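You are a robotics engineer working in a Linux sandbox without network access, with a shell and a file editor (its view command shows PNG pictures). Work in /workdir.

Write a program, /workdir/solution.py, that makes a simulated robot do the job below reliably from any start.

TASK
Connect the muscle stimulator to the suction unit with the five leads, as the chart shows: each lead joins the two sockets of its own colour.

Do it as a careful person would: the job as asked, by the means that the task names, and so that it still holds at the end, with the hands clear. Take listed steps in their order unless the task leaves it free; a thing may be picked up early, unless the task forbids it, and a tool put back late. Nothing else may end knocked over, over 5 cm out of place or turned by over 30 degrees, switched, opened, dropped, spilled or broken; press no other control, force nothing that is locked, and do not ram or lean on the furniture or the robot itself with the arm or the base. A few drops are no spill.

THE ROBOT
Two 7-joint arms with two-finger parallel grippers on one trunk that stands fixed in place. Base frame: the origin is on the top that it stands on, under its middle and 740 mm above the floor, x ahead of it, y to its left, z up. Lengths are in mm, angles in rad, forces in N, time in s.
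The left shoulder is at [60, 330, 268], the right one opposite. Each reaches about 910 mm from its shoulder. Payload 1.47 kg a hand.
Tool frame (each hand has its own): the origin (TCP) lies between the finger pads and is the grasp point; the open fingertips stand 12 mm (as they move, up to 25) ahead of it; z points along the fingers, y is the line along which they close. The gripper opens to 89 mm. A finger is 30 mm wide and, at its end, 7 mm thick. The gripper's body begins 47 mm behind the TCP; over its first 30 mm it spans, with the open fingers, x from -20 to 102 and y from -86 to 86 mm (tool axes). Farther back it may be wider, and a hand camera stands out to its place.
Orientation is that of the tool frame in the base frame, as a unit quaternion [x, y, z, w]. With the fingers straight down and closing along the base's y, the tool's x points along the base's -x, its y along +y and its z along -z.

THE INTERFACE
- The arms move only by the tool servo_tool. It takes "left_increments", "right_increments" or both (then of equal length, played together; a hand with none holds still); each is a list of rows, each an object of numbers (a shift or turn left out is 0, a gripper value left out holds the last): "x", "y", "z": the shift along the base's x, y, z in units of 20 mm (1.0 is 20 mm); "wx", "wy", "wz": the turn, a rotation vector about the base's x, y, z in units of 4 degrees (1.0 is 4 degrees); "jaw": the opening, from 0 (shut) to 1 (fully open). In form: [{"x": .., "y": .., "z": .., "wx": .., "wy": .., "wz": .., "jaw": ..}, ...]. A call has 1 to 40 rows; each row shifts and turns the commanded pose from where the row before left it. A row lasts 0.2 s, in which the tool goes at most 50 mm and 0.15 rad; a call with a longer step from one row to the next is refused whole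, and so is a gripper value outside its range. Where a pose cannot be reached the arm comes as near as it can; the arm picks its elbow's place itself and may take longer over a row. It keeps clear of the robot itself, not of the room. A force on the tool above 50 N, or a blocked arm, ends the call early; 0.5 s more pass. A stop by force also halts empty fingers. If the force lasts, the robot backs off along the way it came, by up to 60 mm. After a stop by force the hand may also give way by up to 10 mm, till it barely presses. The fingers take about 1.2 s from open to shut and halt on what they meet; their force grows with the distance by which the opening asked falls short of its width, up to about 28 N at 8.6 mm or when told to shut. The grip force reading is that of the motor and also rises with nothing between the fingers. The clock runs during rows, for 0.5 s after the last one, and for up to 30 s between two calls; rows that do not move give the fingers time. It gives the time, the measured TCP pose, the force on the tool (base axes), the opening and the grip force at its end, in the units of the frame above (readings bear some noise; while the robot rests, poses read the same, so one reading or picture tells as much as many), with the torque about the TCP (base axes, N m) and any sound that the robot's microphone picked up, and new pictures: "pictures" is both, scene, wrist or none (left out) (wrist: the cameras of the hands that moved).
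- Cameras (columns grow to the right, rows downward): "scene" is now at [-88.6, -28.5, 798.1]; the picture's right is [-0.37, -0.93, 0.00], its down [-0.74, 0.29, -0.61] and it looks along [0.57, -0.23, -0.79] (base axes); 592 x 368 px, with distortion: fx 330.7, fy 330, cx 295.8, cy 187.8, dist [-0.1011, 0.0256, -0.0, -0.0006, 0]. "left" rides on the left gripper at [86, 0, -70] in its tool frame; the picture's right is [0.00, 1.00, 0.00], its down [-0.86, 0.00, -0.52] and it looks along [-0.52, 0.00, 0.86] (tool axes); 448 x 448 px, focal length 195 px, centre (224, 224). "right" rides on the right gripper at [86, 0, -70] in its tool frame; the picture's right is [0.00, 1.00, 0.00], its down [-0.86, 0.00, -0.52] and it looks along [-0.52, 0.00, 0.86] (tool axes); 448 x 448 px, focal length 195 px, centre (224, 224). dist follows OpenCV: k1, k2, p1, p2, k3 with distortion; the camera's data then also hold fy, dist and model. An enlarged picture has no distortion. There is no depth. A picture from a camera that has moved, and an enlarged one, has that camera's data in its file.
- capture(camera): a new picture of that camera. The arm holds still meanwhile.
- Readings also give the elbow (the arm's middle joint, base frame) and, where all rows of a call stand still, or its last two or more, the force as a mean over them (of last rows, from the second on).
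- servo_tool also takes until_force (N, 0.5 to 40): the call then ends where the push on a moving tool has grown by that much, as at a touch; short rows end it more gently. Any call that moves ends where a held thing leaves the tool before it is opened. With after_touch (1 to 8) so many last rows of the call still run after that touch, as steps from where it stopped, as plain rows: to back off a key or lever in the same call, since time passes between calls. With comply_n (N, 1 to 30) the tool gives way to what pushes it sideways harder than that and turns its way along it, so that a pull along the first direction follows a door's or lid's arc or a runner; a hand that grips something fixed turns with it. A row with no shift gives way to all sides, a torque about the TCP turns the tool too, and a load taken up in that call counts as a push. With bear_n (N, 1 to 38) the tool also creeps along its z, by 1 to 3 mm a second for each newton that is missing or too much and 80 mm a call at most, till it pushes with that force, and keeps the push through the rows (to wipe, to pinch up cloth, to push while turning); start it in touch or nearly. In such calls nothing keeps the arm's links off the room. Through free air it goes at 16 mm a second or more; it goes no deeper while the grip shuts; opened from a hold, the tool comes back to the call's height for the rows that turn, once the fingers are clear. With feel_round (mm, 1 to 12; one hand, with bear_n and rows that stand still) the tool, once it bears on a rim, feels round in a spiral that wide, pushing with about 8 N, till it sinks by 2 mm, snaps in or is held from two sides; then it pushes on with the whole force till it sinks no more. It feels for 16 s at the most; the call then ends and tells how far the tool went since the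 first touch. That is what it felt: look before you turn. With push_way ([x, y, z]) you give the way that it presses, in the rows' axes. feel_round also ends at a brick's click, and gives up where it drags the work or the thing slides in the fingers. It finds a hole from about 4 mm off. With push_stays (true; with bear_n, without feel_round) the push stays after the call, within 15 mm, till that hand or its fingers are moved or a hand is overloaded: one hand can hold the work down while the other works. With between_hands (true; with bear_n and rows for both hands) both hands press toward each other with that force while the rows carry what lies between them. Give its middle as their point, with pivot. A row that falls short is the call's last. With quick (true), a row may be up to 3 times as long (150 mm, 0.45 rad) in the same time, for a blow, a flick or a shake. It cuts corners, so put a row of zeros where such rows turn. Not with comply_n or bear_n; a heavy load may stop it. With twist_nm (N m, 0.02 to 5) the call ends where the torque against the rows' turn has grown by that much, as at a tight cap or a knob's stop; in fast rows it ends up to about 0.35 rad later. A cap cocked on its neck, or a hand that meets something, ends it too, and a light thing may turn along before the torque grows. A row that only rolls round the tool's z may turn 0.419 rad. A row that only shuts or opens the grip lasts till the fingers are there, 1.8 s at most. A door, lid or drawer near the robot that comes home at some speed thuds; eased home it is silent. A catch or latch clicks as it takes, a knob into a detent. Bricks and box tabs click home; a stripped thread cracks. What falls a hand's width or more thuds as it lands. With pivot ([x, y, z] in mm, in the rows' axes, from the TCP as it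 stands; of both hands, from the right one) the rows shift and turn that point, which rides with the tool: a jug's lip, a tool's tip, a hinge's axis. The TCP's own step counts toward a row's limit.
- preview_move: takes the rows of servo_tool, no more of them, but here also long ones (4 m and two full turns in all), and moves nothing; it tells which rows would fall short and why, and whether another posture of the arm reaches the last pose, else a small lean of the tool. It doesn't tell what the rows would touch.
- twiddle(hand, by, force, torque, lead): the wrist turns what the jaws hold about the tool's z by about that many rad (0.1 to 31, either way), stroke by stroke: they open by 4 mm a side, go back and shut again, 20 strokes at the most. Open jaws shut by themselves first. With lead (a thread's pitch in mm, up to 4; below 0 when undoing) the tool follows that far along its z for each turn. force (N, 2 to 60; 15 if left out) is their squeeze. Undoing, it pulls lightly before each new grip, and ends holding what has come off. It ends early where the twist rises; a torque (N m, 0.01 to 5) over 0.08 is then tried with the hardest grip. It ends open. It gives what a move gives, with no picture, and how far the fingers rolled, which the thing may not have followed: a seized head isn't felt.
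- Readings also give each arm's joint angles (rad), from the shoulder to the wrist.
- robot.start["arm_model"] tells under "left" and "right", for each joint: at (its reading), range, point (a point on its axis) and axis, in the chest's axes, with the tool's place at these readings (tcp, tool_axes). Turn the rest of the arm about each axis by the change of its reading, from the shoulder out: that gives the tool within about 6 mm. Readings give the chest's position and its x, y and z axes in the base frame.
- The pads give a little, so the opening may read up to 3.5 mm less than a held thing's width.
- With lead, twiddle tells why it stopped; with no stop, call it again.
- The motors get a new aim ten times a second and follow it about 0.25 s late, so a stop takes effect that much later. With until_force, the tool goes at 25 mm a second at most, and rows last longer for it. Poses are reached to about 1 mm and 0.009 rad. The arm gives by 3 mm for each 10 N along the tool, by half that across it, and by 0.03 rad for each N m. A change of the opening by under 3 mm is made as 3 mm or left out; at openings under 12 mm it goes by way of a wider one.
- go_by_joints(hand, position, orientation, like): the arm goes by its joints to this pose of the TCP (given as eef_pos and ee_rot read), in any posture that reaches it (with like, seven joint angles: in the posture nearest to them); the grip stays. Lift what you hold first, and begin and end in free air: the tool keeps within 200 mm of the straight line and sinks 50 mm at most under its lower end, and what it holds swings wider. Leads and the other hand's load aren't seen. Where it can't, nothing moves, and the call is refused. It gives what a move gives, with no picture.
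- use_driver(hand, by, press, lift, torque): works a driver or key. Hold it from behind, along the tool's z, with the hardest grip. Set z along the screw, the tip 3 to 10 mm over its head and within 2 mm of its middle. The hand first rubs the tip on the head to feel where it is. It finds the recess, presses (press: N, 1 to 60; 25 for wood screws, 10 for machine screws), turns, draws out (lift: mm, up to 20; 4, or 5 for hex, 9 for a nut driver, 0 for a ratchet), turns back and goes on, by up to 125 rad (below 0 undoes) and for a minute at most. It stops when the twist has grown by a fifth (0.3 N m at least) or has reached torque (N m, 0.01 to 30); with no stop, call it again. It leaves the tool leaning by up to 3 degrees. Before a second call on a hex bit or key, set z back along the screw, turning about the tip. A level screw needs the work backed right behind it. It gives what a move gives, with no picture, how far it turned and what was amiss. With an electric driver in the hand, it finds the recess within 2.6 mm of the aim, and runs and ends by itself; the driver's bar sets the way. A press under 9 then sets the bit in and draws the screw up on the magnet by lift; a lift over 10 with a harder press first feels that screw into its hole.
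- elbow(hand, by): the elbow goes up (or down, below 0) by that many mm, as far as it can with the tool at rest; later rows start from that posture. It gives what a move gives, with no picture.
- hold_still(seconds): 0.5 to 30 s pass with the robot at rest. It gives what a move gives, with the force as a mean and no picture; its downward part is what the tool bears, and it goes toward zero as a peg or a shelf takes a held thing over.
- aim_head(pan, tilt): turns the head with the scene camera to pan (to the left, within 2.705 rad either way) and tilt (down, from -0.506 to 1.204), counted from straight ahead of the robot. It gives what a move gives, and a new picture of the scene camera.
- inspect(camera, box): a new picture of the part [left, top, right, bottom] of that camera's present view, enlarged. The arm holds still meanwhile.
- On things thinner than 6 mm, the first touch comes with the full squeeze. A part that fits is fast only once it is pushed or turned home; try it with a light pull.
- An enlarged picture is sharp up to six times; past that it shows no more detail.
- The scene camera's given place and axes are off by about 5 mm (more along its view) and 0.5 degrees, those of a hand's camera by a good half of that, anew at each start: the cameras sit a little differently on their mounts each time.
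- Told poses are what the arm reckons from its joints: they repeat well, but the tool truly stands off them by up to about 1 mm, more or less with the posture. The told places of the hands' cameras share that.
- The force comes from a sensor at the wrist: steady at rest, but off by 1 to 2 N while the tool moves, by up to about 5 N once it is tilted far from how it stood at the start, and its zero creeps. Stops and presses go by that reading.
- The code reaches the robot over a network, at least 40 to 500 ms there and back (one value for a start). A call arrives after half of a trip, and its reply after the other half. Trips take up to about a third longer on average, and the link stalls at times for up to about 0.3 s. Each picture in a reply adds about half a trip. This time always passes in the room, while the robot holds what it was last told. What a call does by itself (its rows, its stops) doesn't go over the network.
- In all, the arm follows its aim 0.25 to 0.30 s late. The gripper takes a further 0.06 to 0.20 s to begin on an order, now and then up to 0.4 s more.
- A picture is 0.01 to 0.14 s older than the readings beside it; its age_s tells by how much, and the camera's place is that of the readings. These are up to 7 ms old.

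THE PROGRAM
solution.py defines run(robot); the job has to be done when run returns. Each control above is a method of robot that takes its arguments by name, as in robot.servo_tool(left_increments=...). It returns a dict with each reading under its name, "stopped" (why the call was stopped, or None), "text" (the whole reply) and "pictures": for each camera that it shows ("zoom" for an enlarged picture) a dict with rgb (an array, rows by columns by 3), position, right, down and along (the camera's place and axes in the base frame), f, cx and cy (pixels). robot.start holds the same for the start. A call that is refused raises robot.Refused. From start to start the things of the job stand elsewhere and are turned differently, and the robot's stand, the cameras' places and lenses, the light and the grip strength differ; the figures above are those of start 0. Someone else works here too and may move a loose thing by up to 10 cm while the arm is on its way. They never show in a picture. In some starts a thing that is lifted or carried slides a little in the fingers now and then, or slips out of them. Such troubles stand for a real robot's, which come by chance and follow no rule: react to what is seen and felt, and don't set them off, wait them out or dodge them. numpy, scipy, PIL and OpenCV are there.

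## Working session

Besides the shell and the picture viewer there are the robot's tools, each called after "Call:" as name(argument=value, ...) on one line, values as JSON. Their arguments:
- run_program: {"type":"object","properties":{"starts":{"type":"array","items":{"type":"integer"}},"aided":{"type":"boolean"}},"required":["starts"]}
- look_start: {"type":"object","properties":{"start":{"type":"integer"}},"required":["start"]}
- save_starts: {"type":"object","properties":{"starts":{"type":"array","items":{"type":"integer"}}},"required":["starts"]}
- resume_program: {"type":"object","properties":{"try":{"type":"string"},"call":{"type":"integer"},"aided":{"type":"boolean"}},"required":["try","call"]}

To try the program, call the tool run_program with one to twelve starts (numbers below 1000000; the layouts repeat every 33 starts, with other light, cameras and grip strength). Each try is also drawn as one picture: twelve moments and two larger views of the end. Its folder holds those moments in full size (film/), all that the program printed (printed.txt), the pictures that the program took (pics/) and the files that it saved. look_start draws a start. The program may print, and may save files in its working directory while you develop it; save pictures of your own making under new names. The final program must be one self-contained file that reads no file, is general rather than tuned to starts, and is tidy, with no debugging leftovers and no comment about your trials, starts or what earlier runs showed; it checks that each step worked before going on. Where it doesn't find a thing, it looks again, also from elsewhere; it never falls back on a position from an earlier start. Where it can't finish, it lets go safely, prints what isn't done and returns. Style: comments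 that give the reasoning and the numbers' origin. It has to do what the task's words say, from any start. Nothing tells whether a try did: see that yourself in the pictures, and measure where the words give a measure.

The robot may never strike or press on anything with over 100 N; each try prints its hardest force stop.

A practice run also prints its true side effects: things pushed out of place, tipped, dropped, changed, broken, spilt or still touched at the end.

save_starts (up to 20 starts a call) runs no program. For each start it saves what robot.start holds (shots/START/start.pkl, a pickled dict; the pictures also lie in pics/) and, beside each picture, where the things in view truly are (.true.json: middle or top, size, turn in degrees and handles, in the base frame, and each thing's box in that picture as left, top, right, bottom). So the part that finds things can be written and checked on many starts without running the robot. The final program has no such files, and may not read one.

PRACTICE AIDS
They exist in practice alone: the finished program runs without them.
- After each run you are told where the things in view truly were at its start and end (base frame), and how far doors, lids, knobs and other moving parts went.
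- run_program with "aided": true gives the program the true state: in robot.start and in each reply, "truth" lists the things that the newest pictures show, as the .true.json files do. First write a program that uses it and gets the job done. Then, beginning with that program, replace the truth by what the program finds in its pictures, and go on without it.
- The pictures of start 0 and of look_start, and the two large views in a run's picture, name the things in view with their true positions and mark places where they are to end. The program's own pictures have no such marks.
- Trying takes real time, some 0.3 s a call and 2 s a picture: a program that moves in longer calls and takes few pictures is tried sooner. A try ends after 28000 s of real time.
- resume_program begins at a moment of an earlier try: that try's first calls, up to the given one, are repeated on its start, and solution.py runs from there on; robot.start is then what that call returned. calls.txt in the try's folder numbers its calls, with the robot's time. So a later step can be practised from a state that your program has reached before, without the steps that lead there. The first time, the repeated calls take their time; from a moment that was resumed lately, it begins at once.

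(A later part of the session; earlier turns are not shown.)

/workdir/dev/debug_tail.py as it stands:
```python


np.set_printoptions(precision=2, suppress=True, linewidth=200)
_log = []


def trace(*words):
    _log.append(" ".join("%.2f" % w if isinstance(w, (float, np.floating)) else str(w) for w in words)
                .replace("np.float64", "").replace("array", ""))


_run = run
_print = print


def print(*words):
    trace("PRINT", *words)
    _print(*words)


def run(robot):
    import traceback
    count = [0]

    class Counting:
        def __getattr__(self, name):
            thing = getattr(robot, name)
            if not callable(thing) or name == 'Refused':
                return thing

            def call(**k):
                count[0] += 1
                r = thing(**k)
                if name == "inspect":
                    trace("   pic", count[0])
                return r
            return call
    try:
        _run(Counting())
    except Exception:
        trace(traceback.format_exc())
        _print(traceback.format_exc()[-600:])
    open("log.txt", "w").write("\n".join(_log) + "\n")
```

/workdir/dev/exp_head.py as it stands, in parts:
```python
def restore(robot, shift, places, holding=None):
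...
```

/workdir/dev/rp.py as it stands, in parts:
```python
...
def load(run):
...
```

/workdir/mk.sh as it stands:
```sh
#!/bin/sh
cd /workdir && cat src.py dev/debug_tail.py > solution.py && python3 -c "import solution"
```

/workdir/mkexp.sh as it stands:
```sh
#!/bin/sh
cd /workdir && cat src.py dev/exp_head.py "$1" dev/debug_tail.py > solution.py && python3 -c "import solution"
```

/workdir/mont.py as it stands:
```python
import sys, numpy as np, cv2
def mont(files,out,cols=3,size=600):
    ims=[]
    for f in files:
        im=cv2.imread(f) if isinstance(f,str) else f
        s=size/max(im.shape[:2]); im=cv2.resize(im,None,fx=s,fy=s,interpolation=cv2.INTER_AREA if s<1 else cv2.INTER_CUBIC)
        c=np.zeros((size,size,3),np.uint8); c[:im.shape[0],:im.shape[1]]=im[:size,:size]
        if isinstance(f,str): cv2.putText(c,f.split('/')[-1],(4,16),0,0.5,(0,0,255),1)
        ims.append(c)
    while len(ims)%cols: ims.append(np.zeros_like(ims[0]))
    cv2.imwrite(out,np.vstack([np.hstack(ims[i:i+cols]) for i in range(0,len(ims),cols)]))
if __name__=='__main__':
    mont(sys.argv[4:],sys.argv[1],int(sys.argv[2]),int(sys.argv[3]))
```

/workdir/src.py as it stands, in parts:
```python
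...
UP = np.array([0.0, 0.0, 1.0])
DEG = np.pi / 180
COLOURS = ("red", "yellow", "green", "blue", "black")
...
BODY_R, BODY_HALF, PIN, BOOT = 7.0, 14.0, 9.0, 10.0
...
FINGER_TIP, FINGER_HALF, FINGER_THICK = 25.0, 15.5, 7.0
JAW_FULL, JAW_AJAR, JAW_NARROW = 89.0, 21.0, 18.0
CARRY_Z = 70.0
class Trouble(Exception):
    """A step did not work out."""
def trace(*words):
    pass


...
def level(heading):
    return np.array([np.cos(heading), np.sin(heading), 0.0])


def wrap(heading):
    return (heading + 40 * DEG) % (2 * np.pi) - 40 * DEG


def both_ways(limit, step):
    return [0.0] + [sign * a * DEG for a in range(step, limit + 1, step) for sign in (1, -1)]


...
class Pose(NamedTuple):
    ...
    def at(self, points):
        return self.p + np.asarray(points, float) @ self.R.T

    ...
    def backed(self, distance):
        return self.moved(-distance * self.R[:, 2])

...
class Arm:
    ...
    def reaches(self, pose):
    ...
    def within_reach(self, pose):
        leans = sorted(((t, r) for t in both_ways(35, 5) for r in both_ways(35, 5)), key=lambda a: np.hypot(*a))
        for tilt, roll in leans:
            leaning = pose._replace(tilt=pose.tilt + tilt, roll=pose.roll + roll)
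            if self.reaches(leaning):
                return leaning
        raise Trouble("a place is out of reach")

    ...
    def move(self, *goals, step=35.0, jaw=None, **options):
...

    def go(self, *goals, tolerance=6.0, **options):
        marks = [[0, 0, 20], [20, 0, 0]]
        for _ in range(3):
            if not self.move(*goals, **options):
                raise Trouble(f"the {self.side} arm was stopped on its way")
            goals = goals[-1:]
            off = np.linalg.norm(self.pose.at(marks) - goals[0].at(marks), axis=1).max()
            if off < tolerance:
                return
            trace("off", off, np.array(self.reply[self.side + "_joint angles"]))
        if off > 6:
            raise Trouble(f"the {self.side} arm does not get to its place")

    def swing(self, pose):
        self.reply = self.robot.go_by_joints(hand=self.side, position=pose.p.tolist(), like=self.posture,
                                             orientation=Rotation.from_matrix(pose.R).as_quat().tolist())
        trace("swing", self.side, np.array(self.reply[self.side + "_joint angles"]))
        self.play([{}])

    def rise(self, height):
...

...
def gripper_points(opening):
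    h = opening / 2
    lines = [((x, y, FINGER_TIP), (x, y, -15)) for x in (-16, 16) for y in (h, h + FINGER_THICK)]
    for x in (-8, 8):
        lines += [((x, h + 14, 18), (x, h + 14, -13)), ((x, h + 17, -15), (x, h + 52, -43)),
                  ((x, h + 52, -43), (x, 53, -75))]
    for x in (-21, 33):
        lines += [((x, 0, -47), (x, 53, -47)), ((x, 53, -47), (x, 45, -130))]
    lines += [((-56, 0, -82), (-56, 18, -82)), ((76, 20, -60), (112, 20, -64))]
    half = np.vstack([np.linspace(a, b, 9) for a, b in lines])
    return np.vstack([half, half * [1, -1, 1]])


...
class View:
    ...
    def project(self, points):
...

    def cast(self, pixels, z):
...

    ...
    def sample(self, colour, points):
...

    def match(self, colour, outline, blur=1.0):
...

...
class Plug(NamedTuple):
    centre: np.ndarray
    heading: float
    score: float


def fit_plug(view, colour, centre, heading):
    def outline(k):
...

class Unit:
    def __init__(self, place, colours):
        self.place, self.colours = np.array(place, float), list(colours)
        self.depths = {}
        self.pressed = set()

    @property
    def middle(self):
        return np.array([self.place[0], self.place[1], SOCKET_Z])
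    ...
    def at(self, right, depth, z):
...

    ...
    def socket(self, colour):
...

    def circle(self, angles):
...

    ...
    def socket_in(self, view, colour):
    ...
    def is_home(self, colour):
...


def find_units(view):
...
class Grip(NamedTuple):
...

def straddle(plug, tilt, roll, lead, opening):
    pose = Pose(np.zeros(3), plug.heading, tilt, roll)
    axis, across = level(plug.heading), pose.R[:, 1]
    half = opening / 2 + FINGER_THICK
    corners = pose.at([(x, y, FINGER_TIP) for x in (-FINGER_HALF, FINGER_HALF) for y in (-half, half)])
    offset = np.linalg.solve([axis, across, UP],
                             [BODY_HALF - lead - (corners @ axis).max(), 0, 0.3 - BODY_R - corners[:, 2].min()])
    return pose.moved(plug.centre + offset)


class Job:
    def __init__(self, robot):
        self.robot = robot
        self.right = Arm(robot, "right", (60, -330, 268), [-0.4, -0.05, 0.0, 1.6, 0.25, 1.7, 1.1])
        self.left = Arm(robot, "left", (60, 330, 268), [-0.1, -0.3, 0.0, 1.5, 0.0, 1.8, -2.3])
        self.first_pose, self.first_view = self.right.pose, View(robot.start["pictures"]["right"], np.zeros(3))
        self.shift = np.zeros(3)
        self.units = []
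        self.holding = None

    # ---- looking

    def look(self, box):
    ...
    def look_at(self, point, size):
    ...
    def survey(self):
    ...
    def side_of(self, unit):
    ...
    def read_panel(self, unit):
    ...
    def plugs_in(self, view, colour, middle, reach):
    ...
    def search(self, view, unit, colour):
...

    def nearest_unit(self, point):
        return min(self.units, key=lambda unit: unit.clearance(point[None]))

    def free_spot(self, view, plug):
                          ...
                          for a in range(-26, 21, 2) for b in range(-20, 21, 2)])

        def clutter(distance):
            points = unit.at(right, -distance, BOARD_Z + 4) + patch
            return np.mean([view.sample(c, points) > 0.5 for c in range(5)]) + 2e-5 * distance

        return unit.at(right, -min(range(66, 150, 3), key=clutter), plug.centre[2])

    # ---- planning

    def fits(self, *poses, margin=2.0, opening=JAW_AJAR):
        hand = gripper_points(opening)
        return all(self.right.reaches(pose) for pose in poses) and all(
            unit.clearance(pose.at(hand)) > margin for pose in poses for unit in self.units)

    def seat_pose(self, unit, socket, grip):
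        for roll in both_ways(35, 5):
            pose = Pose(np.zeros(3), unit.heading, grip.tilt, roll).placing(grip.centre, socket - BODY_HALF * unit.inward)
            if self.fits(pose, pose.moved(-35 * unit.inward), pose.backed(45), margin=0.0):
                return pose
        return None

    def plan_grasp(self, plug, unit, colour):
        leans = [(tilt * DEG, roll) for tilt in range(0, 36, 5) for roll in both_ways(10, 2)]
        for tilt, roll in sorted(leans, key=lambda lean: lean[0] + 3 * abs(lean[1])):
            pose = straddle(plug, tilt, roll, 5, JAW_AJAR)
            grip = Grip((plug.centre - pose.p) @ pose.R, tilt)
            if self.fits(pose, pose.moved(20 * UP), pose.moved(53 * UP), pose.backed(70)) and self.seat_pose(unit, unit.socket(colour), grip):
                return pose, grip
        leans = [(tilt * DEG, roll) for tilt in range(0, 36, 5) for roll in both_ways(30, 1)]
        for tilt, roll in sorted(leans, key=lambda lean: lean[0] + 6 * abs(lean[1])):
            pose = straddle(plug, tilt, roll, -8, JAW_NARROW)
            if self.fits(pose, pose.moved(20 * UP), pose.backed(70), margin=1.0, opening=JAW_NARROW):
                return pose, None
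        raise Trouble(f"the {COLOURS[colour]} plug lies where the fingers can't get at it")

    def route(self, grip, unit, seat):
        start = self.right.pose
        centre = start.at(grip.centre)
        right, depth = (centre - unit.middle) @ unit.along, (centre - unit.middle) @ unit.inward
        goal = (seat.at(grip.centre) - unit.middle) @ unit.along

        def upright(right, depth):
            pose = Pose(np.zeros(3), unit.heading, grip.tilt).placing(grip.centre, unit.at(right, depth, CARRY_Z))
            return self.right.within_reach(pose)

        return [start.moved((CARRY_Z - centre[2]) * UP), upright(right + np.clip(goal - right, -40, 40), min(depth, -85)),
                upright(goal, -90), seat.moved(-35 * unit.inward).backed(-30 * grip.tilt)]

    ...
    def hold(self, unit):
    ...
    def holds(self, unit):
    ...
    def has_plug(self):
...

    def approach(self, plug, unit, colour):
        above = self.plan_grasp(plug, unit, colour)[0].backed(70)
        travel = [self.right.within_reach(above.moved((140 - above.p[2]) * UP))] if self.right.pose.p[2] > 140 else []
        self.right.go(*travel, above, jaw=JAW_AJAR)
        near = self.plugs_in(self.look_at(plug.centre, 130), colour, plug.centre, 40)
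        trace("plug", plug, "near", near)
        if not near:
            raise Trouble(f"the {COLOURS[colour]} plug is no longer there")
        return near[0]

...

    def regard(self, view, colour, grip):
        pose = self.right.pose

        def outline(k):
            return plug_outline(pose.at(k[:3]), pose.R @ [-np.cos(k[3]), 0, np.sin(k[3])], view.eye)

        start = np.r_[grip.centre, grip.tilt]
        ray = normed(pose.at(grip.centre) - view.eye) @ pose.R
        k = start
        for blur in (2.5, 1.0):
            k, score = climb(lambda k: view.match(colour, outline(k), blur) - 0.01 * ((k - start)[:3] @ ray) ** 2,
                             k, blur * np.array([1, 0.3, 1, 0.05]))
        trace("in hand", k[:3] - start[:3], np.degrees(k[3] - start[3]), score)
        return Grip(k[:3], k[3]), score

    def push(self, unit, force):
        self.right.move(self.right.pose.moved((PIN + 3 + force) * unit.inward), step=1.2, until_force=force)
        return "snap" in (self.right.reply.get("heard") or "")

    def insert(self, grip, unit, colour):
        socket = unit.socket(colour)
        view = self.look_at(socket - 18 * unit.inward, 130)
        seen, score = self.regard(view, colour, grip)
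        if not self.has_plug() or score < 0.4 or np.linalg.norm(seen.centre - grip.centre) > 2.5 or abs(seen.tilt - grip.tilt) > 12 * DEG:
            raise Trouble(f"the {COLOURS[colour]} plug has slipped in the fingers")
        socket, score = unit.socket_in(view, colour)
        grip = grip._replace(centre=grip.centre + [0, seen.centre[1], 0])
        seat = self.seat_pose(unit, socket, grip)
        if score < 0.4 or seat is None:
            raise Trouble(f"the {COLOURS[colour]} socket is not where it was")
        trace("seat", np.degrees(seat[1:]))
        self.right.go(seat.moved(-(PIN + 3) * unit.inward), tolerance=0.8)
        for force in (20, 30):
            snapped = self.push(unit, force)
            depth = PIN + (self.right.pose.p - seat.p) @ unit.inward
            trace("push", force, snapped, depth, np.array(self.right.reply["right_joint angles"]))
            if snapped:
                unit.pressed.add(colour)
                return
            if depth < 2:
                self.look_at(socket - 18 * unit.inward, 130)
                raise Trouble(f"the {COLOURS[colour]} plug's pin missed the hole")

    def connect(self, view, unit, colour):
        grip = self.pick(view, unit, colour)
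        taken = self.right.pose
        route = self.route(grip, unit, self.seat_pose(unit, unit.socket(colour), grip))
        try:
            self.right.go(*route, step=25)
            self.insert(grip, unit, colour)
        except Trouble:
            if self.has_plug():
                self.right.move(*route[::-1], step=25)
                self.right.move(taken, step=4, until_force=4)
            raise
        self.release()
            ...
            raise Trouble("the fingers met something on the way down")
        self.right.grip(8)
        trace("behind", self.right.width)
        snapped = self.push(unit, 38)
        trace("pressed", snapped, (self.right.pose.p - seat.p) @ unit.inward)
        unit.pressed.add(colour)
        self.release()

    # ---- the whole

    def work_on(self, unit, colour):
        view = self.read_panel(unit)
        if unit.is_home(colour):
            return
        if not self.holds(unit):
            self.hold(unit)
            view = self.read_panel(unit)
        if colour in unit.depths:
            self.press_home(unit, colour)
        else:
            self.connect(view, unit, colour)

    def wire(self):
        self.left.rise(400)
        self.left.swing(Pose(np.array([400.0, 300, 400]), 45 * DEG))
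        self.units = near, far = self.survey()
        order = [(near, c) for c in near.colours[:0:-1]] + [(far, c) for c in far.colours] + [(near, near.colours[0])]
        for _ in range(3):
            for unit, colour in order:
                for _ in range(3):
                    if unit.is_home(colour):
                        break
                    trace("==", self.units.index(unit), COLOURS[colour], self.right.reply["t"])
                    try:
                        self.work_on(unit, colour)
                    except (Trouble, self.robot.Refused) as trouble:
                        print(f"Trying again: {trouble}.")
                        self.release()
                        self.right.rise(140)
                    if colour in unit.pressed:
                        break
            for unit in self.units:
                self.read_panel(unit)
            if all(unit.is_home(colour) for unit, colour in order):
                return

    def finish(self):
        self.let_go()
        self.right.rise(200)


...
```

View /workdir/v/a.png

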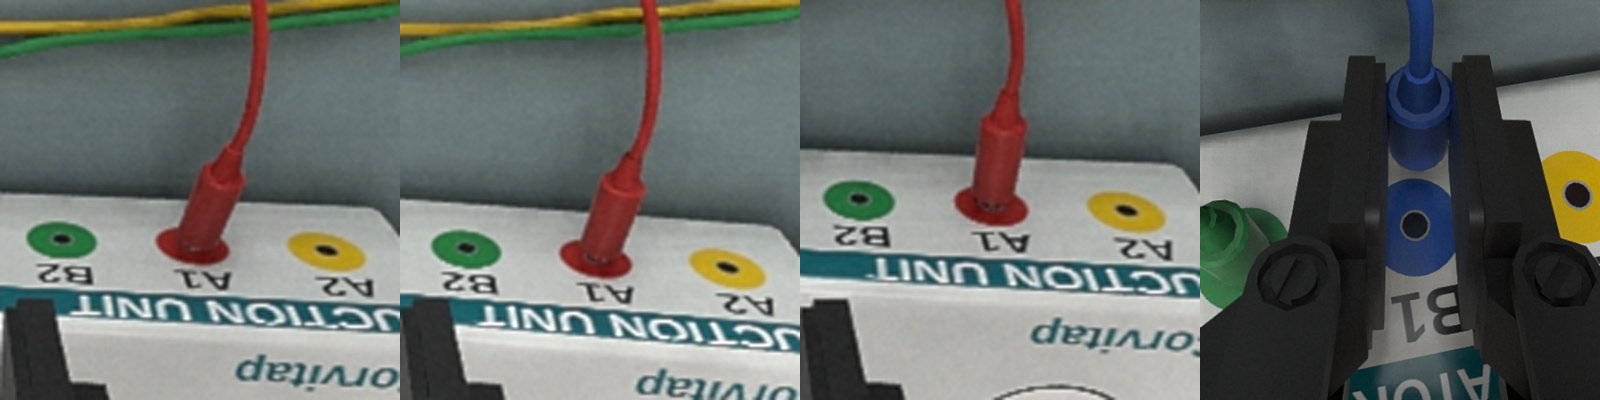

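Call:
resume_program(try="017_start0", call=122)

```text
start 0: the program ran to its end; ended at 235 s after 11 calls; force stops 0; side effects: es green b is still touched; picture: runs/018_start0/film.png
truly, at the start (base frame, mm): red lead middle [484.0, -297.0, 13.0]; red plug middle [258.0, -328.0, 17.0], turned 98.0 degrees; red plug middle [711.0, -267.0, 17.0], turned 99.0 degrees; yellow lead middle [476.0, -236.0, 13.0]; yellow plug middle [250.0, -266.0, 17.0], turned 98.0 degrees; yellow plug middle [703.0, -205.0, 17.0], turned -83.0 degrees; blue lead middle [489.0, -329.0, 13.0]; blue plug middle [262.0, -359.0, 17.0], turned 100.0 degrees; blue plug middle [715.0, -298.0, 17.0], turned -83.0 degrees; green lead middle [472.0, -205.0, 13.0]; green plug middle [245.0, -236.0, 17.0], turned 98.0 degrees; green plug middle [699.0, -175.0, 17.0], turned -83.0 degrees; black lead middle [480.0, -266.0, 13.0]; black plug middle [254.0, -297.0, 17.0], turned 101.0 degrees; black plug middle [707.0, -236.0, 17.0], turned -83.0 degrees; wiring chart middle [420.0, 122.0, 133.0], turned -11.0 degrees
truly, at the end (base frame, mm): red lead middle [479.0, -293.0, 20.0]; red plug middle [270.0, -333.0, 17.0], turned 96.0 degrees; red plug middle [559.0, -179.0, 50.0], turned 5.0 degrees; yellow lead middle [454.0, -284.0, 27.0]; yellow plug middle [301.0, -213.0, 50.0], turned 157.0 degrees; yellow plug middle [515.0, -184.0, 50.0], turned 8.0 degrees; blue lead middle [490.0, -317.0, 20.0]; blue plug middle [345.0, -207.0, 50.0], turned 159.0 degrees; blue plug middle [705.0, -303.0, 17.0], turned -83.0 degrees; green lead middle [507.0, -284.0, 30.0]; green plug middle [388.0, -202.0, 50.0], turned 10.0 degrees; green plug middle [677.0, -186.0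, 60.0], turned -45.0 degrees; black lead middle [518.0, -306.0, 22.0]; black plug middle [432.0, -196.0, 50.0], turned 27.0 degrees; black plug middle [689.0, -240.0, 17.0], turned -73.0 degrees; suction unit middle [593.0, -104.0, 59.0], turned 8.0 degrees
Pose(p=array([ 665.2, -197.6,   39.4]), heading=np.float64(0.7782568063215113), tilt=np.float64(0.4410629271026519), roll=np.float64(0.0022236260399661756)) 5.926148457837953
1 [ 0.1 -0.4  5.2] [-0.11  0.11 -0.02] [ 0.2  0.3 -0.4] [0.13 0.58 0.07 1.92 0.66 0.34 1.96] 
2 [-0.5 -0.2 12.1] [-0.11  0.11 -0.02] [ 0.4  0.5 -0.3] [0.14 0.56 0.07 1.93 0.65 0.35 1.97] 
3 [ 0.6  0.6 18.3] [-0.11  0.11 -0.02] [ 0.6  0.1 -0.1] [0.14 0.56 0.06 1.92 0.64 0.36 1.98] 
4 [ 0.  -0.1 24.2] [ 0.45 -0.51 -0.14] [0.3 0.3 0. ] [0.15 0.54 0.04 1.92 0.62 0.38 2.  ] 
5 [-1.  -0.4 29.6] [-0.1   0.01  0.02] [0.7 0.1 0. ] [0.15 0.53 0.04 1.93 0.63 0.38 2.  ] 
6 [ 0.4  0.  35.7] [-0.1   0.01  0.02] [ 0.4  0.8 -0.1] [0.16 0.52 0.04 1.93 0.62 0.4  2.01] 
7 [ 0.4  0.4 42.5] [-0.1   0.01  0.02] [ 0.6  0.7 -0.1] [0.16 0.5  0.03 1.93 0.61 0.41 2.02]
```

```bash
cd /workdir; cat > dev/e3.py <<'EOF'


def run(robot):
    first = robot.start
    job = restore(robot, [-2.83, 0.89, 3.15], [[339.3, -190.6, 0.1325], [600.4, -158.3, 0.1325]], 1)
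    arm = job.right
    start = arm.pose
    print([(k, v) for k, v in first.items() if k.startswith("left")])
    unit = job.units[1]
    grip = Grip((np.array([675.69, -186.61, 17]) - start.p) @ start.R * [1, 0, 1], start.tilt)
    route = job.route(grip, unit, job.seat_pose(unit, unit.socket(2), grip))
    for r in route: print(r.p, np.degrees(r[1:]))
    arm.move(*route, step=25)
    print(arm.reply["text"][-900:])
EOF
./mkexp.sh dev/e3.py
```

```text
(no output)
```

Call:
resume_program(try="017_start0", call=122)

```text
start 0: the program ran to its end; ended at 229 s after 2 calls; force stops 0; side effects: es green b is still touched; picture: runs/019_start0/film.png
truly, at the start (base frame, mm): red lead middle [484.0, -297.0, 13.0]; red plug middle [258.0, -328.0, 17.0], turned 98.0 degrees; red plug middle [711.0, -267.0, 17.0], turned 99.0 degrees; yellow lead middle [476.0, -236.0, 13.0]; yellow plug middle [250.0, -266.0, 17.0], turned 98.0 degrees; yellow plug middle [703.0, -205.0, 17.0], turned -83.0 degrees; blue lead middle [489.0, -329.0, 13.0]; blue plug middle [262.0, -359.0, 17.0], turned 100.0 degrees; blue plug middle [715.0, -298.0, 17.0], turned -83.0 degrees; green lead middle [472.0, -205.0, 13.0]; green plug middle [245.0, -236.0, 17.0], turned 98.0 degrees; green plug middle [699.0, -175.0, 17.0], turned -83.0 degrees; black lead middle [480.0, -266.0, 13.0]; black plug middle [254.0, -297.0, 17.0], turned 101.0 degrees; black plug middle [707.0, -236.0, 17.0], turned -83.0 degrees; wiring chart middle [420.0, 122.0, 133.0], turned -11.0 degrees
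truly, at the end (base frame, mm): red lead middle [479.0, -293.0, 20.0]; red plug middle [270.0, -332.0, 17.0], turned 96.0 degrees; red plug middle [559.0, -179.0, 50.0], turned 5.0 degrees; yellow lead middle [454.0, -284.0, 27.0]; yellow plug middle [301.0, -213.0, 50.0], turned 158.0 degrees; yellow plug middle [515.0, -184.0, 50.0], turned 8.0 degrees; blue lead middle [490.0, -317.0, 22.0]; blue plug middle [344.0, -207.0, 50.0], turned 159.0 degrees; green lead middle [482.0, -301.0, 23.0]; green plug middle [388.0, -202.0, 50.0], turned 10.0 degrees; green plug middle [606.0, -201.0, 37.0], turned 8.0 degrees; black lead middle [518.0, -307.0, 22.0]; black plug middle [432.0, -196.0, 50.0], turned 26.0 degrees; black plug middle [689.0, -241.0, 17.0], turned -71.0 degrees; suction unit middle [593.0, -104.0, 59.0], turned 8.0 degrees; electrotherapy board middle [476.0, -210.0, 5.0], turned 8.0 degrees
[('left_eef_pos', [609.6, -60.1, 119.9]), ('left_ee_rot', [-0.065, 0.98, -0.185, 0.015]), ('left_contact_force', [-7.7, 5.3, 30.5]), ('left_mean force', [-8.29, 5.64, 31.08]), ('left_still pressing with', 32), ('left_ft_torque', [-0.05, 0.61, -0.17]), ('left_width', 0.0), ('left_grip_force', 22.7), ('left_joint angles', [0.527, 0.646, 0.024, 1.536, 0.398, 0.757, -2.728]), ('left_elbow', [247.9, 219.1, 471.1])]
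[ 665.2 -197.6   92.4] [44.59 25.27  0.13]
[ 644.5  -253.49   92.4 ] [97.59 25.27  0.  ]
[ 614.3  -262.56   92.4 ] [97.59 25.27  0.  ]
[ 608.13 -216.32   59.94] [97.59 25.27  0.  ]
t: 229.1
left_eef_pos: [609.7, -60.0, 120.0]
left_ee_rot: [-0.065, 0.98, -0.185, 0.015]
left_contact_force: [0.0, -0.1, 0.0]
left_ft_torque: [0.02, 0.01, 0.01]
left_width: 0.0
left_grip_force: 22.7
left_joint angles: [0.524, 0.644, 0.031, 1.538, 0.393, 0.756, -2.724]
left_elbow: [248.0, 220.1, 471.1]
right_eef_pos: [607.6, -216.9, 59.2]
right_ee_rot: [0.733, -0.645, -0.163, -0.144]
right_contact_force: [0.8, 0.4, -0.3]
right_ft_torque: [-0.03, 0.08, 0.05]
right_width: 14.1
right_grip_force: 27.6
right_joint angles: [-0.079, 0.552, 0.162, 1.84, 0.478, 0.845, 1.168]
right_elbow: [258.1, -337.0, 490.1]
right joints allow a turn about the tool's z of: [2.094, -5.061]
chest position: [-0.1, 0.1, 268.1]
chest axes: [[1.0, 0.0, 0.0], [0.0, 1.0, 0.0], [0.0, 0.0, 1.0]]
head pan, tilt: [-0.379, 0.916]
```

```bash
cd /workdir; cat > dev/e3.py <<'EOF'


def run(robot):
    print(robot.start["t"], robot.start["right_contact_force"], robot.start["right_mean force"] if "right_mean force" in robot.start else "")
    for k in range(3):
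        r = robot.servo_tool(right_increments=[{}, {}])
        print(r["t"], r["stopped"], r["left_contact_force"], r["right_contact_force"], r["left_eef_pos"], r["right_eef_pos"], r["right_width"], r.get("heard"), r.get("left_still pressing with"))
EOF
./mkexp.sh dev/e3.py
```

```text
(no output)
```

Call:
resume_program(try="017_start0", call=122)

```text
start 0: the program ran to its end; ended at 228 s after 3 calls; force stops 2, the hardest at 50 N; side effects: es green b is still touched; picture: runs/020_start0/film.png
truly, at the start (base frame, mm): red lead middle [484.0, -297.0, 13.0]; red plug middle [258.0, -328.0, 17.0], turned 98.0 degrees; red plug middle [711.0, -267.0, 17.0], turned 99.0 degrees; yellow lead middle [476.0, -236.0, 13.0]; yellow plug middle [250.0, -266.0, 17.0], turned 98.0 degrees; yellow plug middle [703.0, -205.0, 17.0], turned -83.0 degrees; blue lead middle [489.0, -329.0, 13.0]; blue plug middle [262.0, -359.0, 17.0], turned 100.0 degrees; blue plug middle [715.0, -298.0, 17.0], turned -83.0 degrees; green lead middle [472.0, -205.0, 13.0]; green plug middle [245.0, -236.0, 17.0], turned 98.0 degrees; green plug middle [699.0, -175.0, 17.0], turned -83.0 degrees; black lead middle [480.0, -266.0, 13.0]; black plug middle [254.0, -297.0, 17.0], turned 101.0 degrees; black plug middle [707.0, -236.0, 17.0], turned -83.0 degrees; wiring chart middle [420.0, 122.0, 133.0], turned -11.0 degrees
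truly, at the end (base frame, mm): red lead middle [479.0, -293.0, 20.0]; red plug middle [559.0, -179.0, 50.0], turned 5.0 degrees; yellow lead middle [454.0, -284.0, 27.0]; yellow plug middle [301.0, -214.0, 50.0], turned 158.0 degrees; yellow plug middle [515.0, -184.0, 50.0], turned 8.0 degrees; blue lead middle [490.0, -317.0, 20.0]; blue plug middle [345.0, -208.0, 50.0], turned 159.0 degrees; blue plug middle [705.0, -303.0, 17.0], turned -82.0 degrees; green lead middle [504.0, -287.0, 23.0]; green plug middle [388.0, -202.0, 50.0], turned 10.0 degrees; green plug middle [676.0, -187.0, 18.0], turned -46.0 degrees; black lead middle [518.0, -306.0, 22.0]; black plug middle [432.0, -196.0, 50.0], turned 26.0 degrees; black plug middle [689.0, -240.0, 17.0], turned -73.0 degrees; suction unit middle [593.0, -104.0, 59.0], turned 8.0 degrees; electrotherapy board middle [476.0, -210.0, 5.0], turned 8.0 degrees
224.4 [0.6, 0.3, 1.3] [-0.56, -0.49, 3.95]
225.0 stopped in row 1 (right hand): the force on the tool passed its limit at 50 N (the readings are from after the stop); the commanded pose is now the measured one [0.3, -0.3, 0.4] [0.7, 0.6, 0.9] [609.2, -59.8, 119.9] [664.7, -197.5, 39.9] 13.6 None None
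226.6 stopped in row 2 (right hand): the force on the tool passed its limit at 50 N (the readings are from after the stop); the commanded pose is now the measured one [-0.2, 0.0, 0.3] [1.5, 0.2, 0.8] [609.6, -60.1, 120.0] [664.4, -197.9, 39.4] 13.6 None None
227.7 None [-0.1, -0.1, 0.3] [1.3, 0.4, 0.3] [609.6, -60.1, 120.0] [664.3, -198.1, 39.5] 13.6 None None
```

```bash
cd /workdir && cp src.py dev/src_v2.py && python3 - <<'EOF'
s=open('src.py').read()
def rep(a,b,n=1):
    global s
    assert s.count(a)>=1,a
    s=s.replace(a,b)
def between(a,b,new):
    global s
    i=s.index(a); j=s.index(b,i)
    s=s[:i]+new+s[j:]

rep("JAW_FULL, JAW_AJAR, JAW_NARROW = 89.0, 21.0, 18.0","JAW_FULL, JAW_PLUG, JAW_CABLE = 89.0, 18.5, 12.5")
s=s.replace("JAW_AJAR","JAW_PLUG")

between("    def go(self","    def swing(",'''    def go(self, *goals, tolerance=6.0, **options):
        marks = [[0, 0, 20], [20, 0, 0]]
        for _ in range(3):
            if not self.move(*goals, **options):
                raise Trouble(f"the {self.side} arm was stopped on its way")
            goals = goals[-1:]
            off = np.linalg.norm(self.pose.at(marks) - goals[0].at(marks), axis=1).max()
            if off < tolerance:
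                return
            if off > 3:
                trace("off", off, np.array(self.reply[self.side + "_joint angles"]))
        if off > 6:
            raise Trouble(f"the {self.side} arm does not get to its place")

''')

rep('''    lines = [((x, y, FINGER_TIP), (x, y, -15)) for x in (-16, 16) for y in (h, h + FINGER_THICK)]
''','''    lines = [((-8, h + 14, 18), (8, h + 14, 18))]
    for y in (h, h + FINGER_THICK):
        lines += [((-16, y, FINGER_TIP), (16, y, FINGER_TIP))] + [((x, y, FINGER_TIP), (x, y, -15)) for x in (-16, 16)]
''')

rep('''    score: float


def fit_plug''','''    score: float = 0.0

    def shifted(self, forward):
        return self._replace(centre=self.centre + forward * level(self.heading))

    def clearance(self, points):
        local = (points - self.centre) @ np.array([level(self.heading), level(self.heading + 90 * DEG), UP]).T
        radius = np.interp(local[:, 0], [-26, -24, -15.5, -15, 15, 15.5, 24, 26], [-9, 2.7, 4.5, 7, 7, 2.5, 2.5, -9])
        return (np.hypot(local[:, 1], local[:, 2].clip(0)) - radius).min()


def fit_plug''')

rep('''class Unit:''','''def follow_cable(view, colour, plug):
    piece, pieces = plug.shifted(-BODY_HALF - BOOT), []
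    for sunk in np.linspace(0.6, 5, 8):
        def shows(turned):
            side = level(turned.heading + 90 * DEG)
            points = np.array([turned.shifted(-s).centre for s in (4, 8, 12)]) - sunk * UP
            return view.match(colour, (np.vstack([points + 2 * side, points - 2 * side]), np.repeat([side, -side], 3, axis=0)))

        piece = max((piece._replace(heading=piece.heading + turn) for turn in both_ways(30, 2)), key=shows)
        if shows(piece) < 0.35:
            break
        piece = piece.shifted(-8)
        pieces.append(piece)
    return pieces


class Unit:''')

between("def straddle(","class Job:",'''def straddle(plug, tilt, roll, lead, opening):
    pose = Pose(np.zeros(3), wrap(plug.heading), tilt, roll)
    axis, across = level(plug.heading), pose.R[:, 1]
    half = opening / 2 + FINGER_THICK
    corners = pose.at([(x, y, FINGER_TIP) for x in (-FINGER_HALF, FINGER_HALF) for y in (-half, half)])
    offset = np.linalg.solve([axis, across, UP],
                             [BODY_HALF - lead - (corners @ axis).max(), 0, -BODY_R - corners[:, 2].min()])
    return pose.moved(plug.centre + offset)


def leans(tilts, rolls, weight):
    return sorted(((tilt * DEG, roll) for tilt in tilts for roll in rolls), key=lambda lean: lean[0] + weight * abs(lean[1]))


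''')

rep('''        self.holding = None

    # ---- looking''','''        self.holding = None
        self.failed_grasps = []

    # ---- looking''')

between("    def nearest_unit(","    # ---- planning",'''    def free_spot(self, view, plug, colour):
        unit = min(self.units, key=lambda unit: unit.clearance(plug.centre[None]))
        a, b = (k.ravel() for k in np.meshgrid(np.arange(-28, 19, 2.0), np.arange(-32, 33, 2.0)))
        patch = np.outer(a, level(plug.heading)) + np.outer(b, level(plug.heading + 90 * DEG))
        weights = np.interp(abs(b), [18, 33], [1, 0])

        def cost(spot):
            taken = sum(np.nan_to_num(view.sample(c, spot + patch), nan=1) > 0.5 for c in range(5) if c != colour)
            shift = spot - plug.centre
            return (np.average(taken, weights=weights) + 1e-4 * np.linalg.norm(shift) + 3e-4 * abs(shift @ unit.along)
                    + (np.linalg.norm(shift) < 20))

        return min((unit.at(self.side_of(unit) * out, -distance, plug.centre[2])
                    for out in range(50, 106, 7) for distance in range(70, 150, 4)), key=cost)

''')

between("    def fits(","    def seat_pose(",'''    def fits(self, *poses, margin=2.0, opening=JAW_PLUG):
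        hand = gripper_points(opening)
        return all(self.right.reaches(pose) for pose in poses) and all(
            unit.clearance(pose.at(hand)) > margin for pose in poses for unit in self.units)

    def can_grasp(self, pose, opening, others):
        hand = pose.at(gripper_points(opening))
        return (all(np.linalg.norm(pose.at([0, 0, FINGER_TIP]) - tip) > 6 for tip in self.failed_grasps)
                and all(other.clearance(hand) > 0.3 for other in others)
                and self.fits(pose, pose.moved(20 * UP), pose.backed(70), margin=1.2, opening=opening))

''')

between("    def plan_grasp(","    def route(",'''    def square_grasp(self, plug, unit, colour, others):
        for tilt, roll in leans(range(0, 36, 5), both_ways(10, 2), 2):
            for lead in (4, 11) if tilt < 12 * DEG else (3,):
                pose = straddle(plug, tilt, roll, lead, JAW_PLUG)
                grip = Grip((plug.centre - pose.p) @ pose.R, tilt)
                if (self.can_grasp(pose, JAW_PLUG, others) and self.fits(pose.moved(53 * UP))
                        and self.seat_pose(unit, unit.socket(colour), grip)):
                    return pose
        return None

    def loose_grasp(self, plug, cable, others):
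        places = [(plug.shifted(forward), JAW_PLUG, others, 0, 30) for forward in (0, 10, -10)]
        places += [(piece, JAW_CABLE, others + [plug], 15, 8) for piece in cable[1:]]
        for place, opening, obstacles, least_tilt, most_roll in places:
            for tilt, roll in leans(range(least_tilt, 36, 5), both_ways(most_roll, 2), 6):
                pose = straddle(place, tilt, roll, -8, opening)
                if self.can_grasp(pose, opening, obstacles):
                    return pose, opening
        return None, None

''')

between("    def approach(","    def regard(",'''    def look_closely(self, plug, unit, colour):
        pose = self.square_grasp(plug, unit, colour, []) or self.loose_grasp(plug, [], [])[0]
        above = pose.backed(70) if pose else self.right.within_reach(Pose(plug.centre + 125 * UP, plug.heading))
        travel = [self.right.within_reach(above.moved((140 - above.p[2]) * UP))] if self.right.pose.p[2] > 150 else []
        self.right.go(*travel, above, jaw=JAW_PLUG)
        view = self.look_at(plug.shifted(-15).centre, 190)
        near = self.plugs_in(view, colour, plug.centre, 40)
        trace("plug", plug.centre[:2], np.degrees(plug.heading), plug.score, "near", [(p.centre[:2], np.degrees(p.heading).round(), p.score) for p in near])
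        if not near:
            raise Trouble(f"the {COLOURS[colour]} plug is no longer there")
        others = [other for c in range(5) if c != colour for other in self.plugs_in(view, c, near[0].centre, 50)]
        trace("others", [((o.centre - near[0].centre) @ np.array([level(near[0].heading), level(near[0].heading + 90 * DEG)]).T).round() for o in others])
        return near[0], follow_cable(view, colour, near[0]), others

    def pinch(self, pose, opening, square):
        trace("grasp", np.degrees(pose[1:]), opening, square)
        self.failed_grasps.append(pose.at([0, 0, FINGER_TIP]))
        self.right.go(pose.moved(19 * UP), tolerance=1.2, jaw=opening)
        self.right.move(pose.moved((0.8 if square else -2) * UP), step=2.5, until_force=6)
        height = self.right.pose.p[2] - pose.p[2]
        trace("down", self.right.pose.p - pose.p, self.right.force)
        if height > (4.5 if pose.tilt < 12 * DEG else 3):
            raise Trouble("the fingers met something on the way down")
        if not square:
            self.right.move(self.right.pose.moved(-3 * abs(pose.roll) * UP), jaw=0)
        self.right.grip(0)
        trace("shut", self.right.width, self.right.reply["right_grip_force"], self.right.force)
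        if not (self.has_plug() if opening == JAW_PLUG else 1 < self.right.width < 10):
            raise Trouble("the fingers did not shut on the lead")
        self.failed_grasps.clear()

    def lift(self, pose):
        if not self.right.move(pose, step=15):
            self.right.go(pose, step=5, until_force=15)

    def shift_aside(self, view, plug, colour, cable, others):
        pose, opening = self.loose_grasp(plug, cable, others)
        if pose is None:
            self.failed_grasps.clear()
            raise Trouble(f"the {COLOURS[colour]} plug lies where the fingers can't get at it")
        shift = self.free_spot(view, plug, colour) - plug.centre
        trace("aside", shift)
        self.pinch(pose, opening, square=False)
        lifted = self.right.pose.moved(26 * UP)
        self.lift(lifted)
        self.right.move(self.right.within_reach(lifted.moved(shift)), step=8, until_force=6)
        self.right.move(self.right.pose.moved(-24 * UP), step=5, until_force=6)
        moved = (self.right.pose.p - lifted.p) * [1, 1, 0]
        self.release()
        return plug._replace(centre=plug.centre + moved)

    def release(self):
        self.right.grip(JAW_PLUG + 2)
        self.right.move(self.right.pose.backed(50))

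    def make_way(self, view, unit, colour):
        plug, view = self.search(view, unit, colour)
        for _ in range(3):
            plug, cable, others = self.look_closely(plug, unit, colour)
            pose = self.square_grasp(plug, unit, colour, others)
            if pose:
                return plug, pose
            plug = self.shift_aside(view, plug, colour, cable, others)
        raise Trouble(f"the {COLOURS[colour]} plug can't be taken squarely")

''')

between("    def push(","    # ---- the whole",'''    def push(self, unit, force):
        goal = self.right.pose.moved((PIN + 3 + force) * unit.inward)
        unhindered = self.right.move(goal, step=1.3, until_force=force)
        snapped = "snap" in (self.right.reply.get("heard") or "")
        if unhindered:
            self.right.move(self.right.pose.moved(self.right.pose.p - goal.p))
        return snapped

    def insert(self, grip, unit, colour):
        socket = unit.socket(colour)
        if not self.holds(unit):
            self.hold(unit)
        view = self.look_at(socket - 18 * unit.inward, 130)
        seen, score = self.regard(view, colour, grip)
        if not self.has_plug() or score < 0.3 or np.linalg.norm(seen.centre - grip.centre) > 2.5 or abs(seen.tilt - grip.tilt) > 12 * DEG:
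            raise Trouble(f"the {COLOURS[colour]} plug has slipped in the fingers")
        socket, score = unit.socket_in(view, colour)
        grip = grip._replace(centre=grip.centre + [0, seen.centre[1], 0])
        seat = self.seat_pose(unit, socket, grip)
        if score < 0.4 or seat is None:
            raise Trouble(f"the {COLOURS[colour]} socket is not where it was")
        trace("seat", np.degrees(seat[1:]))
        self.right.go(seat.moved(-(PIN + 3) * unit.inward), tolerance=1.0)
        snapped = self.push(unit, 21)
        depth = PIN + (self.right.pose.p - seat.p) @ unit.inward
        trace("push", snapped, depth)
        if snapped:
            unit.pressed.add(colour)
        elif depth > 2:
            self.press_home(unit, colour, socket)
        else:
            self.look_at(socket - 18 * unit.inward, 130)
            raise Trouble(f"the {COLOURS[colour]} plug's pin missed the hole")

    def pose_at_socket(self, unit, socket, behind):
        for tilt in np.arange(0, 36, 5) * DEG:
            centre = np.array([-FINGER_HALF, 0, 15]) + (behind - BODY_HALF) * np.array([-np.cos(tilt), 0, np.sin(tilt)])
            pose = self.seat_pose(unit, socket, Grip(centre, tilt))
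            if pose:
                return pose
        raise Trouble("a plug can't be reached in its socket")

    def press_home(self, unit, colour, socket):
        behind = self.pose_at_socket(unit, socket, 2 * BODY_HALF + PIN)
        self.right.grip(JAW_PLUG)
        back = self.right.pose.moved(-25 * unit.inward)
        self.right.go(back, behind, step=10, tolerance=1.5)
        self.right.grip(6)
        trace("behind", self.right.width, np.degrees(behind[1:]))
        for force in (28, 38):
            snapped = self.push(unit, force)
            trace("pressed", force, snapped, (self.right.pose.p - behind.p) @ unit.inward)
            if snapped:
                break
        unit.pressed.add(colour)

    def reseat(self, unit, colour):
        pose = self.pose_at_socket(unit, unit.socket(colour), 8)
        self.right.go(pose.moved(60 * UP), pose.moved(30 * UP), jaw=34)
        self.right.go(pose, step=4, until_force=8)
        self.right.grip(0)
        self.press_home(unit, colour, unit.socket(colour))
        self.release()

    def connect(self, view, unit, colour):
        plug, pose = self.make_way(view, unit, colour)
        self.pinch(pose, JAW_PLUG, square=True)
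        taken = self.right.pose
        grip = Grip((plug.centre - taken.p) @ taken.R * [1, 0, 1], taken.tilt)
        route = []
        try:
            route = self.route(grip, unit, colour)
            self.lift(route[0])
            self.right.go(*route[1:], step=25)
            self.insert(grip, unit, colour)
        except Trouble:
            if self.has_plug() and route:
                reached = np.argmin([np.linalg.norm(self.right.pose.p - waypoint.p) for waypoint in route])
                self.right.move(*route[reached::-1], step=25)
                self.right.move(taken, step=4, until_force=4)
            raise
        self.release()

''')
rep('''    def route(self, grip, unit, seat):
        start = self.right.pose
''','''    def route(self, grip, unit, colour):
        start, seat = self.right.pose, self.seat_pose(unit, unit.socket(colour), grip)
        if seat is None:
            raise Trouble(f"the {COLOURS[colour]} socket is out of reach")
''')

between("    # ---- the whole","    def finish(",'''    # ---- the whole

    def plug_in(self, unit, colour):
        view = self.read_panel(unit)
        if unit.is_home(colour):
            return
        if not self.holds(unit):
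            self.hold(unit)
            view = self.read_panel(unit)
        if colour in unit.depths:
            self.reseat(unit, colour)
        else:
            self.connect(view, unit, colour)

    def lay_out(self, unit, colour):
        self.make_way(self.read_panel(unit), unit, colour)

    def plan(self):
        near, far = self.units
        view = self.read_panel(near)
        lanes = {colour: min(((near.middle - plug.centre) @ near.inward for plug in self.plugs_in(view, colour, view.eye, 300)),
                             default=0) for colour in near.colours}
        trace("lanes", lanes)
        ends = [(far, far.colours[-1]), (near, near.colours[0])]
        steps = []
        for colour in sorted(lanes, key=lanes.get, reverse=True):
            if lanes[colour] < 50:
                steps.append((self.lay_out, far, colour))
            steps += [(self.plug_in, unit, colour) for unit in self.units if (unit, colour) not in ends]
        return steps + [(self.plug_in, unit, colour) for unit, colour in ends]

    def attempt(self, step, unit, colour):
        self.failed_grasps.clear()
        for _ in range(4):
            trace("==", step.__name__, self.units.index(unit), COLOURS[colour], self.right.reply["t"])
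            try:
                return step(unit, colour)
            except (Trouble, self.robot.Refused) as trouble:
                print(f"Trouble: {trouble}.")
                self.release()
                self.right.rise(140)

    def wire(self):
        self.left.rise(400)
        self.left.swing(Pose(np.array([400.0, 300, 400]), 45 * DEG))
        self.units = self.survey()
        steps = self.plan()
        for _ in range(3):
            for step in steps:
                self.attempt(*step)
            for unit in self.units[::-1]:
                self.read_panel(unit)
            steps = [(step, unit, colour) for step, unit, colour in steps if step == self.plug_in and not unit.is_home(colour)]
            if not steps:
                return

''')
open('src.py','w').write(s)
EOF
./mk.sh && cat > dev/t9.py <<'EOF'
import sys; sys.path.insert(0,'/workdir'); sys.path.insert(0,'/workdir/dev')
import pickle, time
from src import *
from rp import load
from mont import mont
np.set_printoptions(precision=1,suppress=True,linewidth=200)
class R: start=pickle.load(open('shots/0/start.pkl','rb'))
job=Job(R)
pics,shift,L=load('017_start29')
job.units=find_units(View(pics[5],shift))[:1]+find_units(View(pics[23],shift))[:1]
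print([u.place for u in job.units])
ims=[]
for n,colour,ui,on in ((11,2,0,9),(24,1,1,23),(34,2,1,33),(30,0,1,29)):
    v=View(pics[n],shift); unit=job.units[ui]; t=time.time()
    mid=v.cast([224,200],17)
    plug=job.plugs_in(v,colour,mid,40)[0]
    others=[o for c in range(5) if c!=colour for o in job.plugs_in(v,c,plug.centre,50)]
    cable=follow_cable(v,colour,plug); t1=time.time()
    sq=job.square_grasp(plug,unit,colour,others); t2=time.time()
    lo,op=job.loose_grasp(plug,cable,others); t3=time.time()
    ov=View(pics[on],shift); spot=job.free_spot(ov,plug,colour); t4=time.time()
    print(n,len(others),len(cable),sq and np.degrees(sq[1:]),lo and np.degrees(lo[1:]),op,spot-plug.centre,np.diff([t,t1,t2,t3,t4]))
    im=cv2.cvtColor(pics[n]['rgb'],cv2.COLOR_RGB2BGR).copy()
    for p in cable: cv2.circle(im,tuple(v.project(p.centre-2*UP).astype(int)),3,(255,0,255),-1)
    pose=sq or lo
    if pose:
        pts=pose.at(gripper_points(JAW_PLUG if sq else op))
        for q in v.project(pts[pts[:,2]<27]): cv2.circle(im,tuple(q.astype(int)),2,(255,255,0),-1)
    ims.append(im)
    im=cv2.cvtColor(pics[on]['rgb'],cv2.COLOR_RGB2BGR).copy(); cv2.circle(im,tuple(ov.project(spot).astype(int)),6,(255,0,255),2); ims.append(im)
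mont(ims[::2]+ims[1::2],'v/a.png',4,400)
EOF
python3 dev/t9.py
```

```text
[array([ 456.9, -338.8,    0.6]), array([ 671.2, -192. ,    0.6])]
11 2 4 [217.3   0.   10. ] [217.3  10.    8. ] 18.5 [37.6 32.   0. ] [0.5 0.  0.  0.1]
24 3 4 None [34.1 20.  20. ] 18.5 [-16.8 -37.6   0. ] [0.5 0.  0.2 0.1]
34 2 4 None [40.9 25.   4. ] 12.5 [ 49.2 -58.7   0. ] [0.6 0.  0.3 0.1]
30 2 5 [33.4 25.   6. ] [33.4 25.   0. ] 18.5 [-30.  -42.9   0. ] [0.5 0.  0.  0.1]
```

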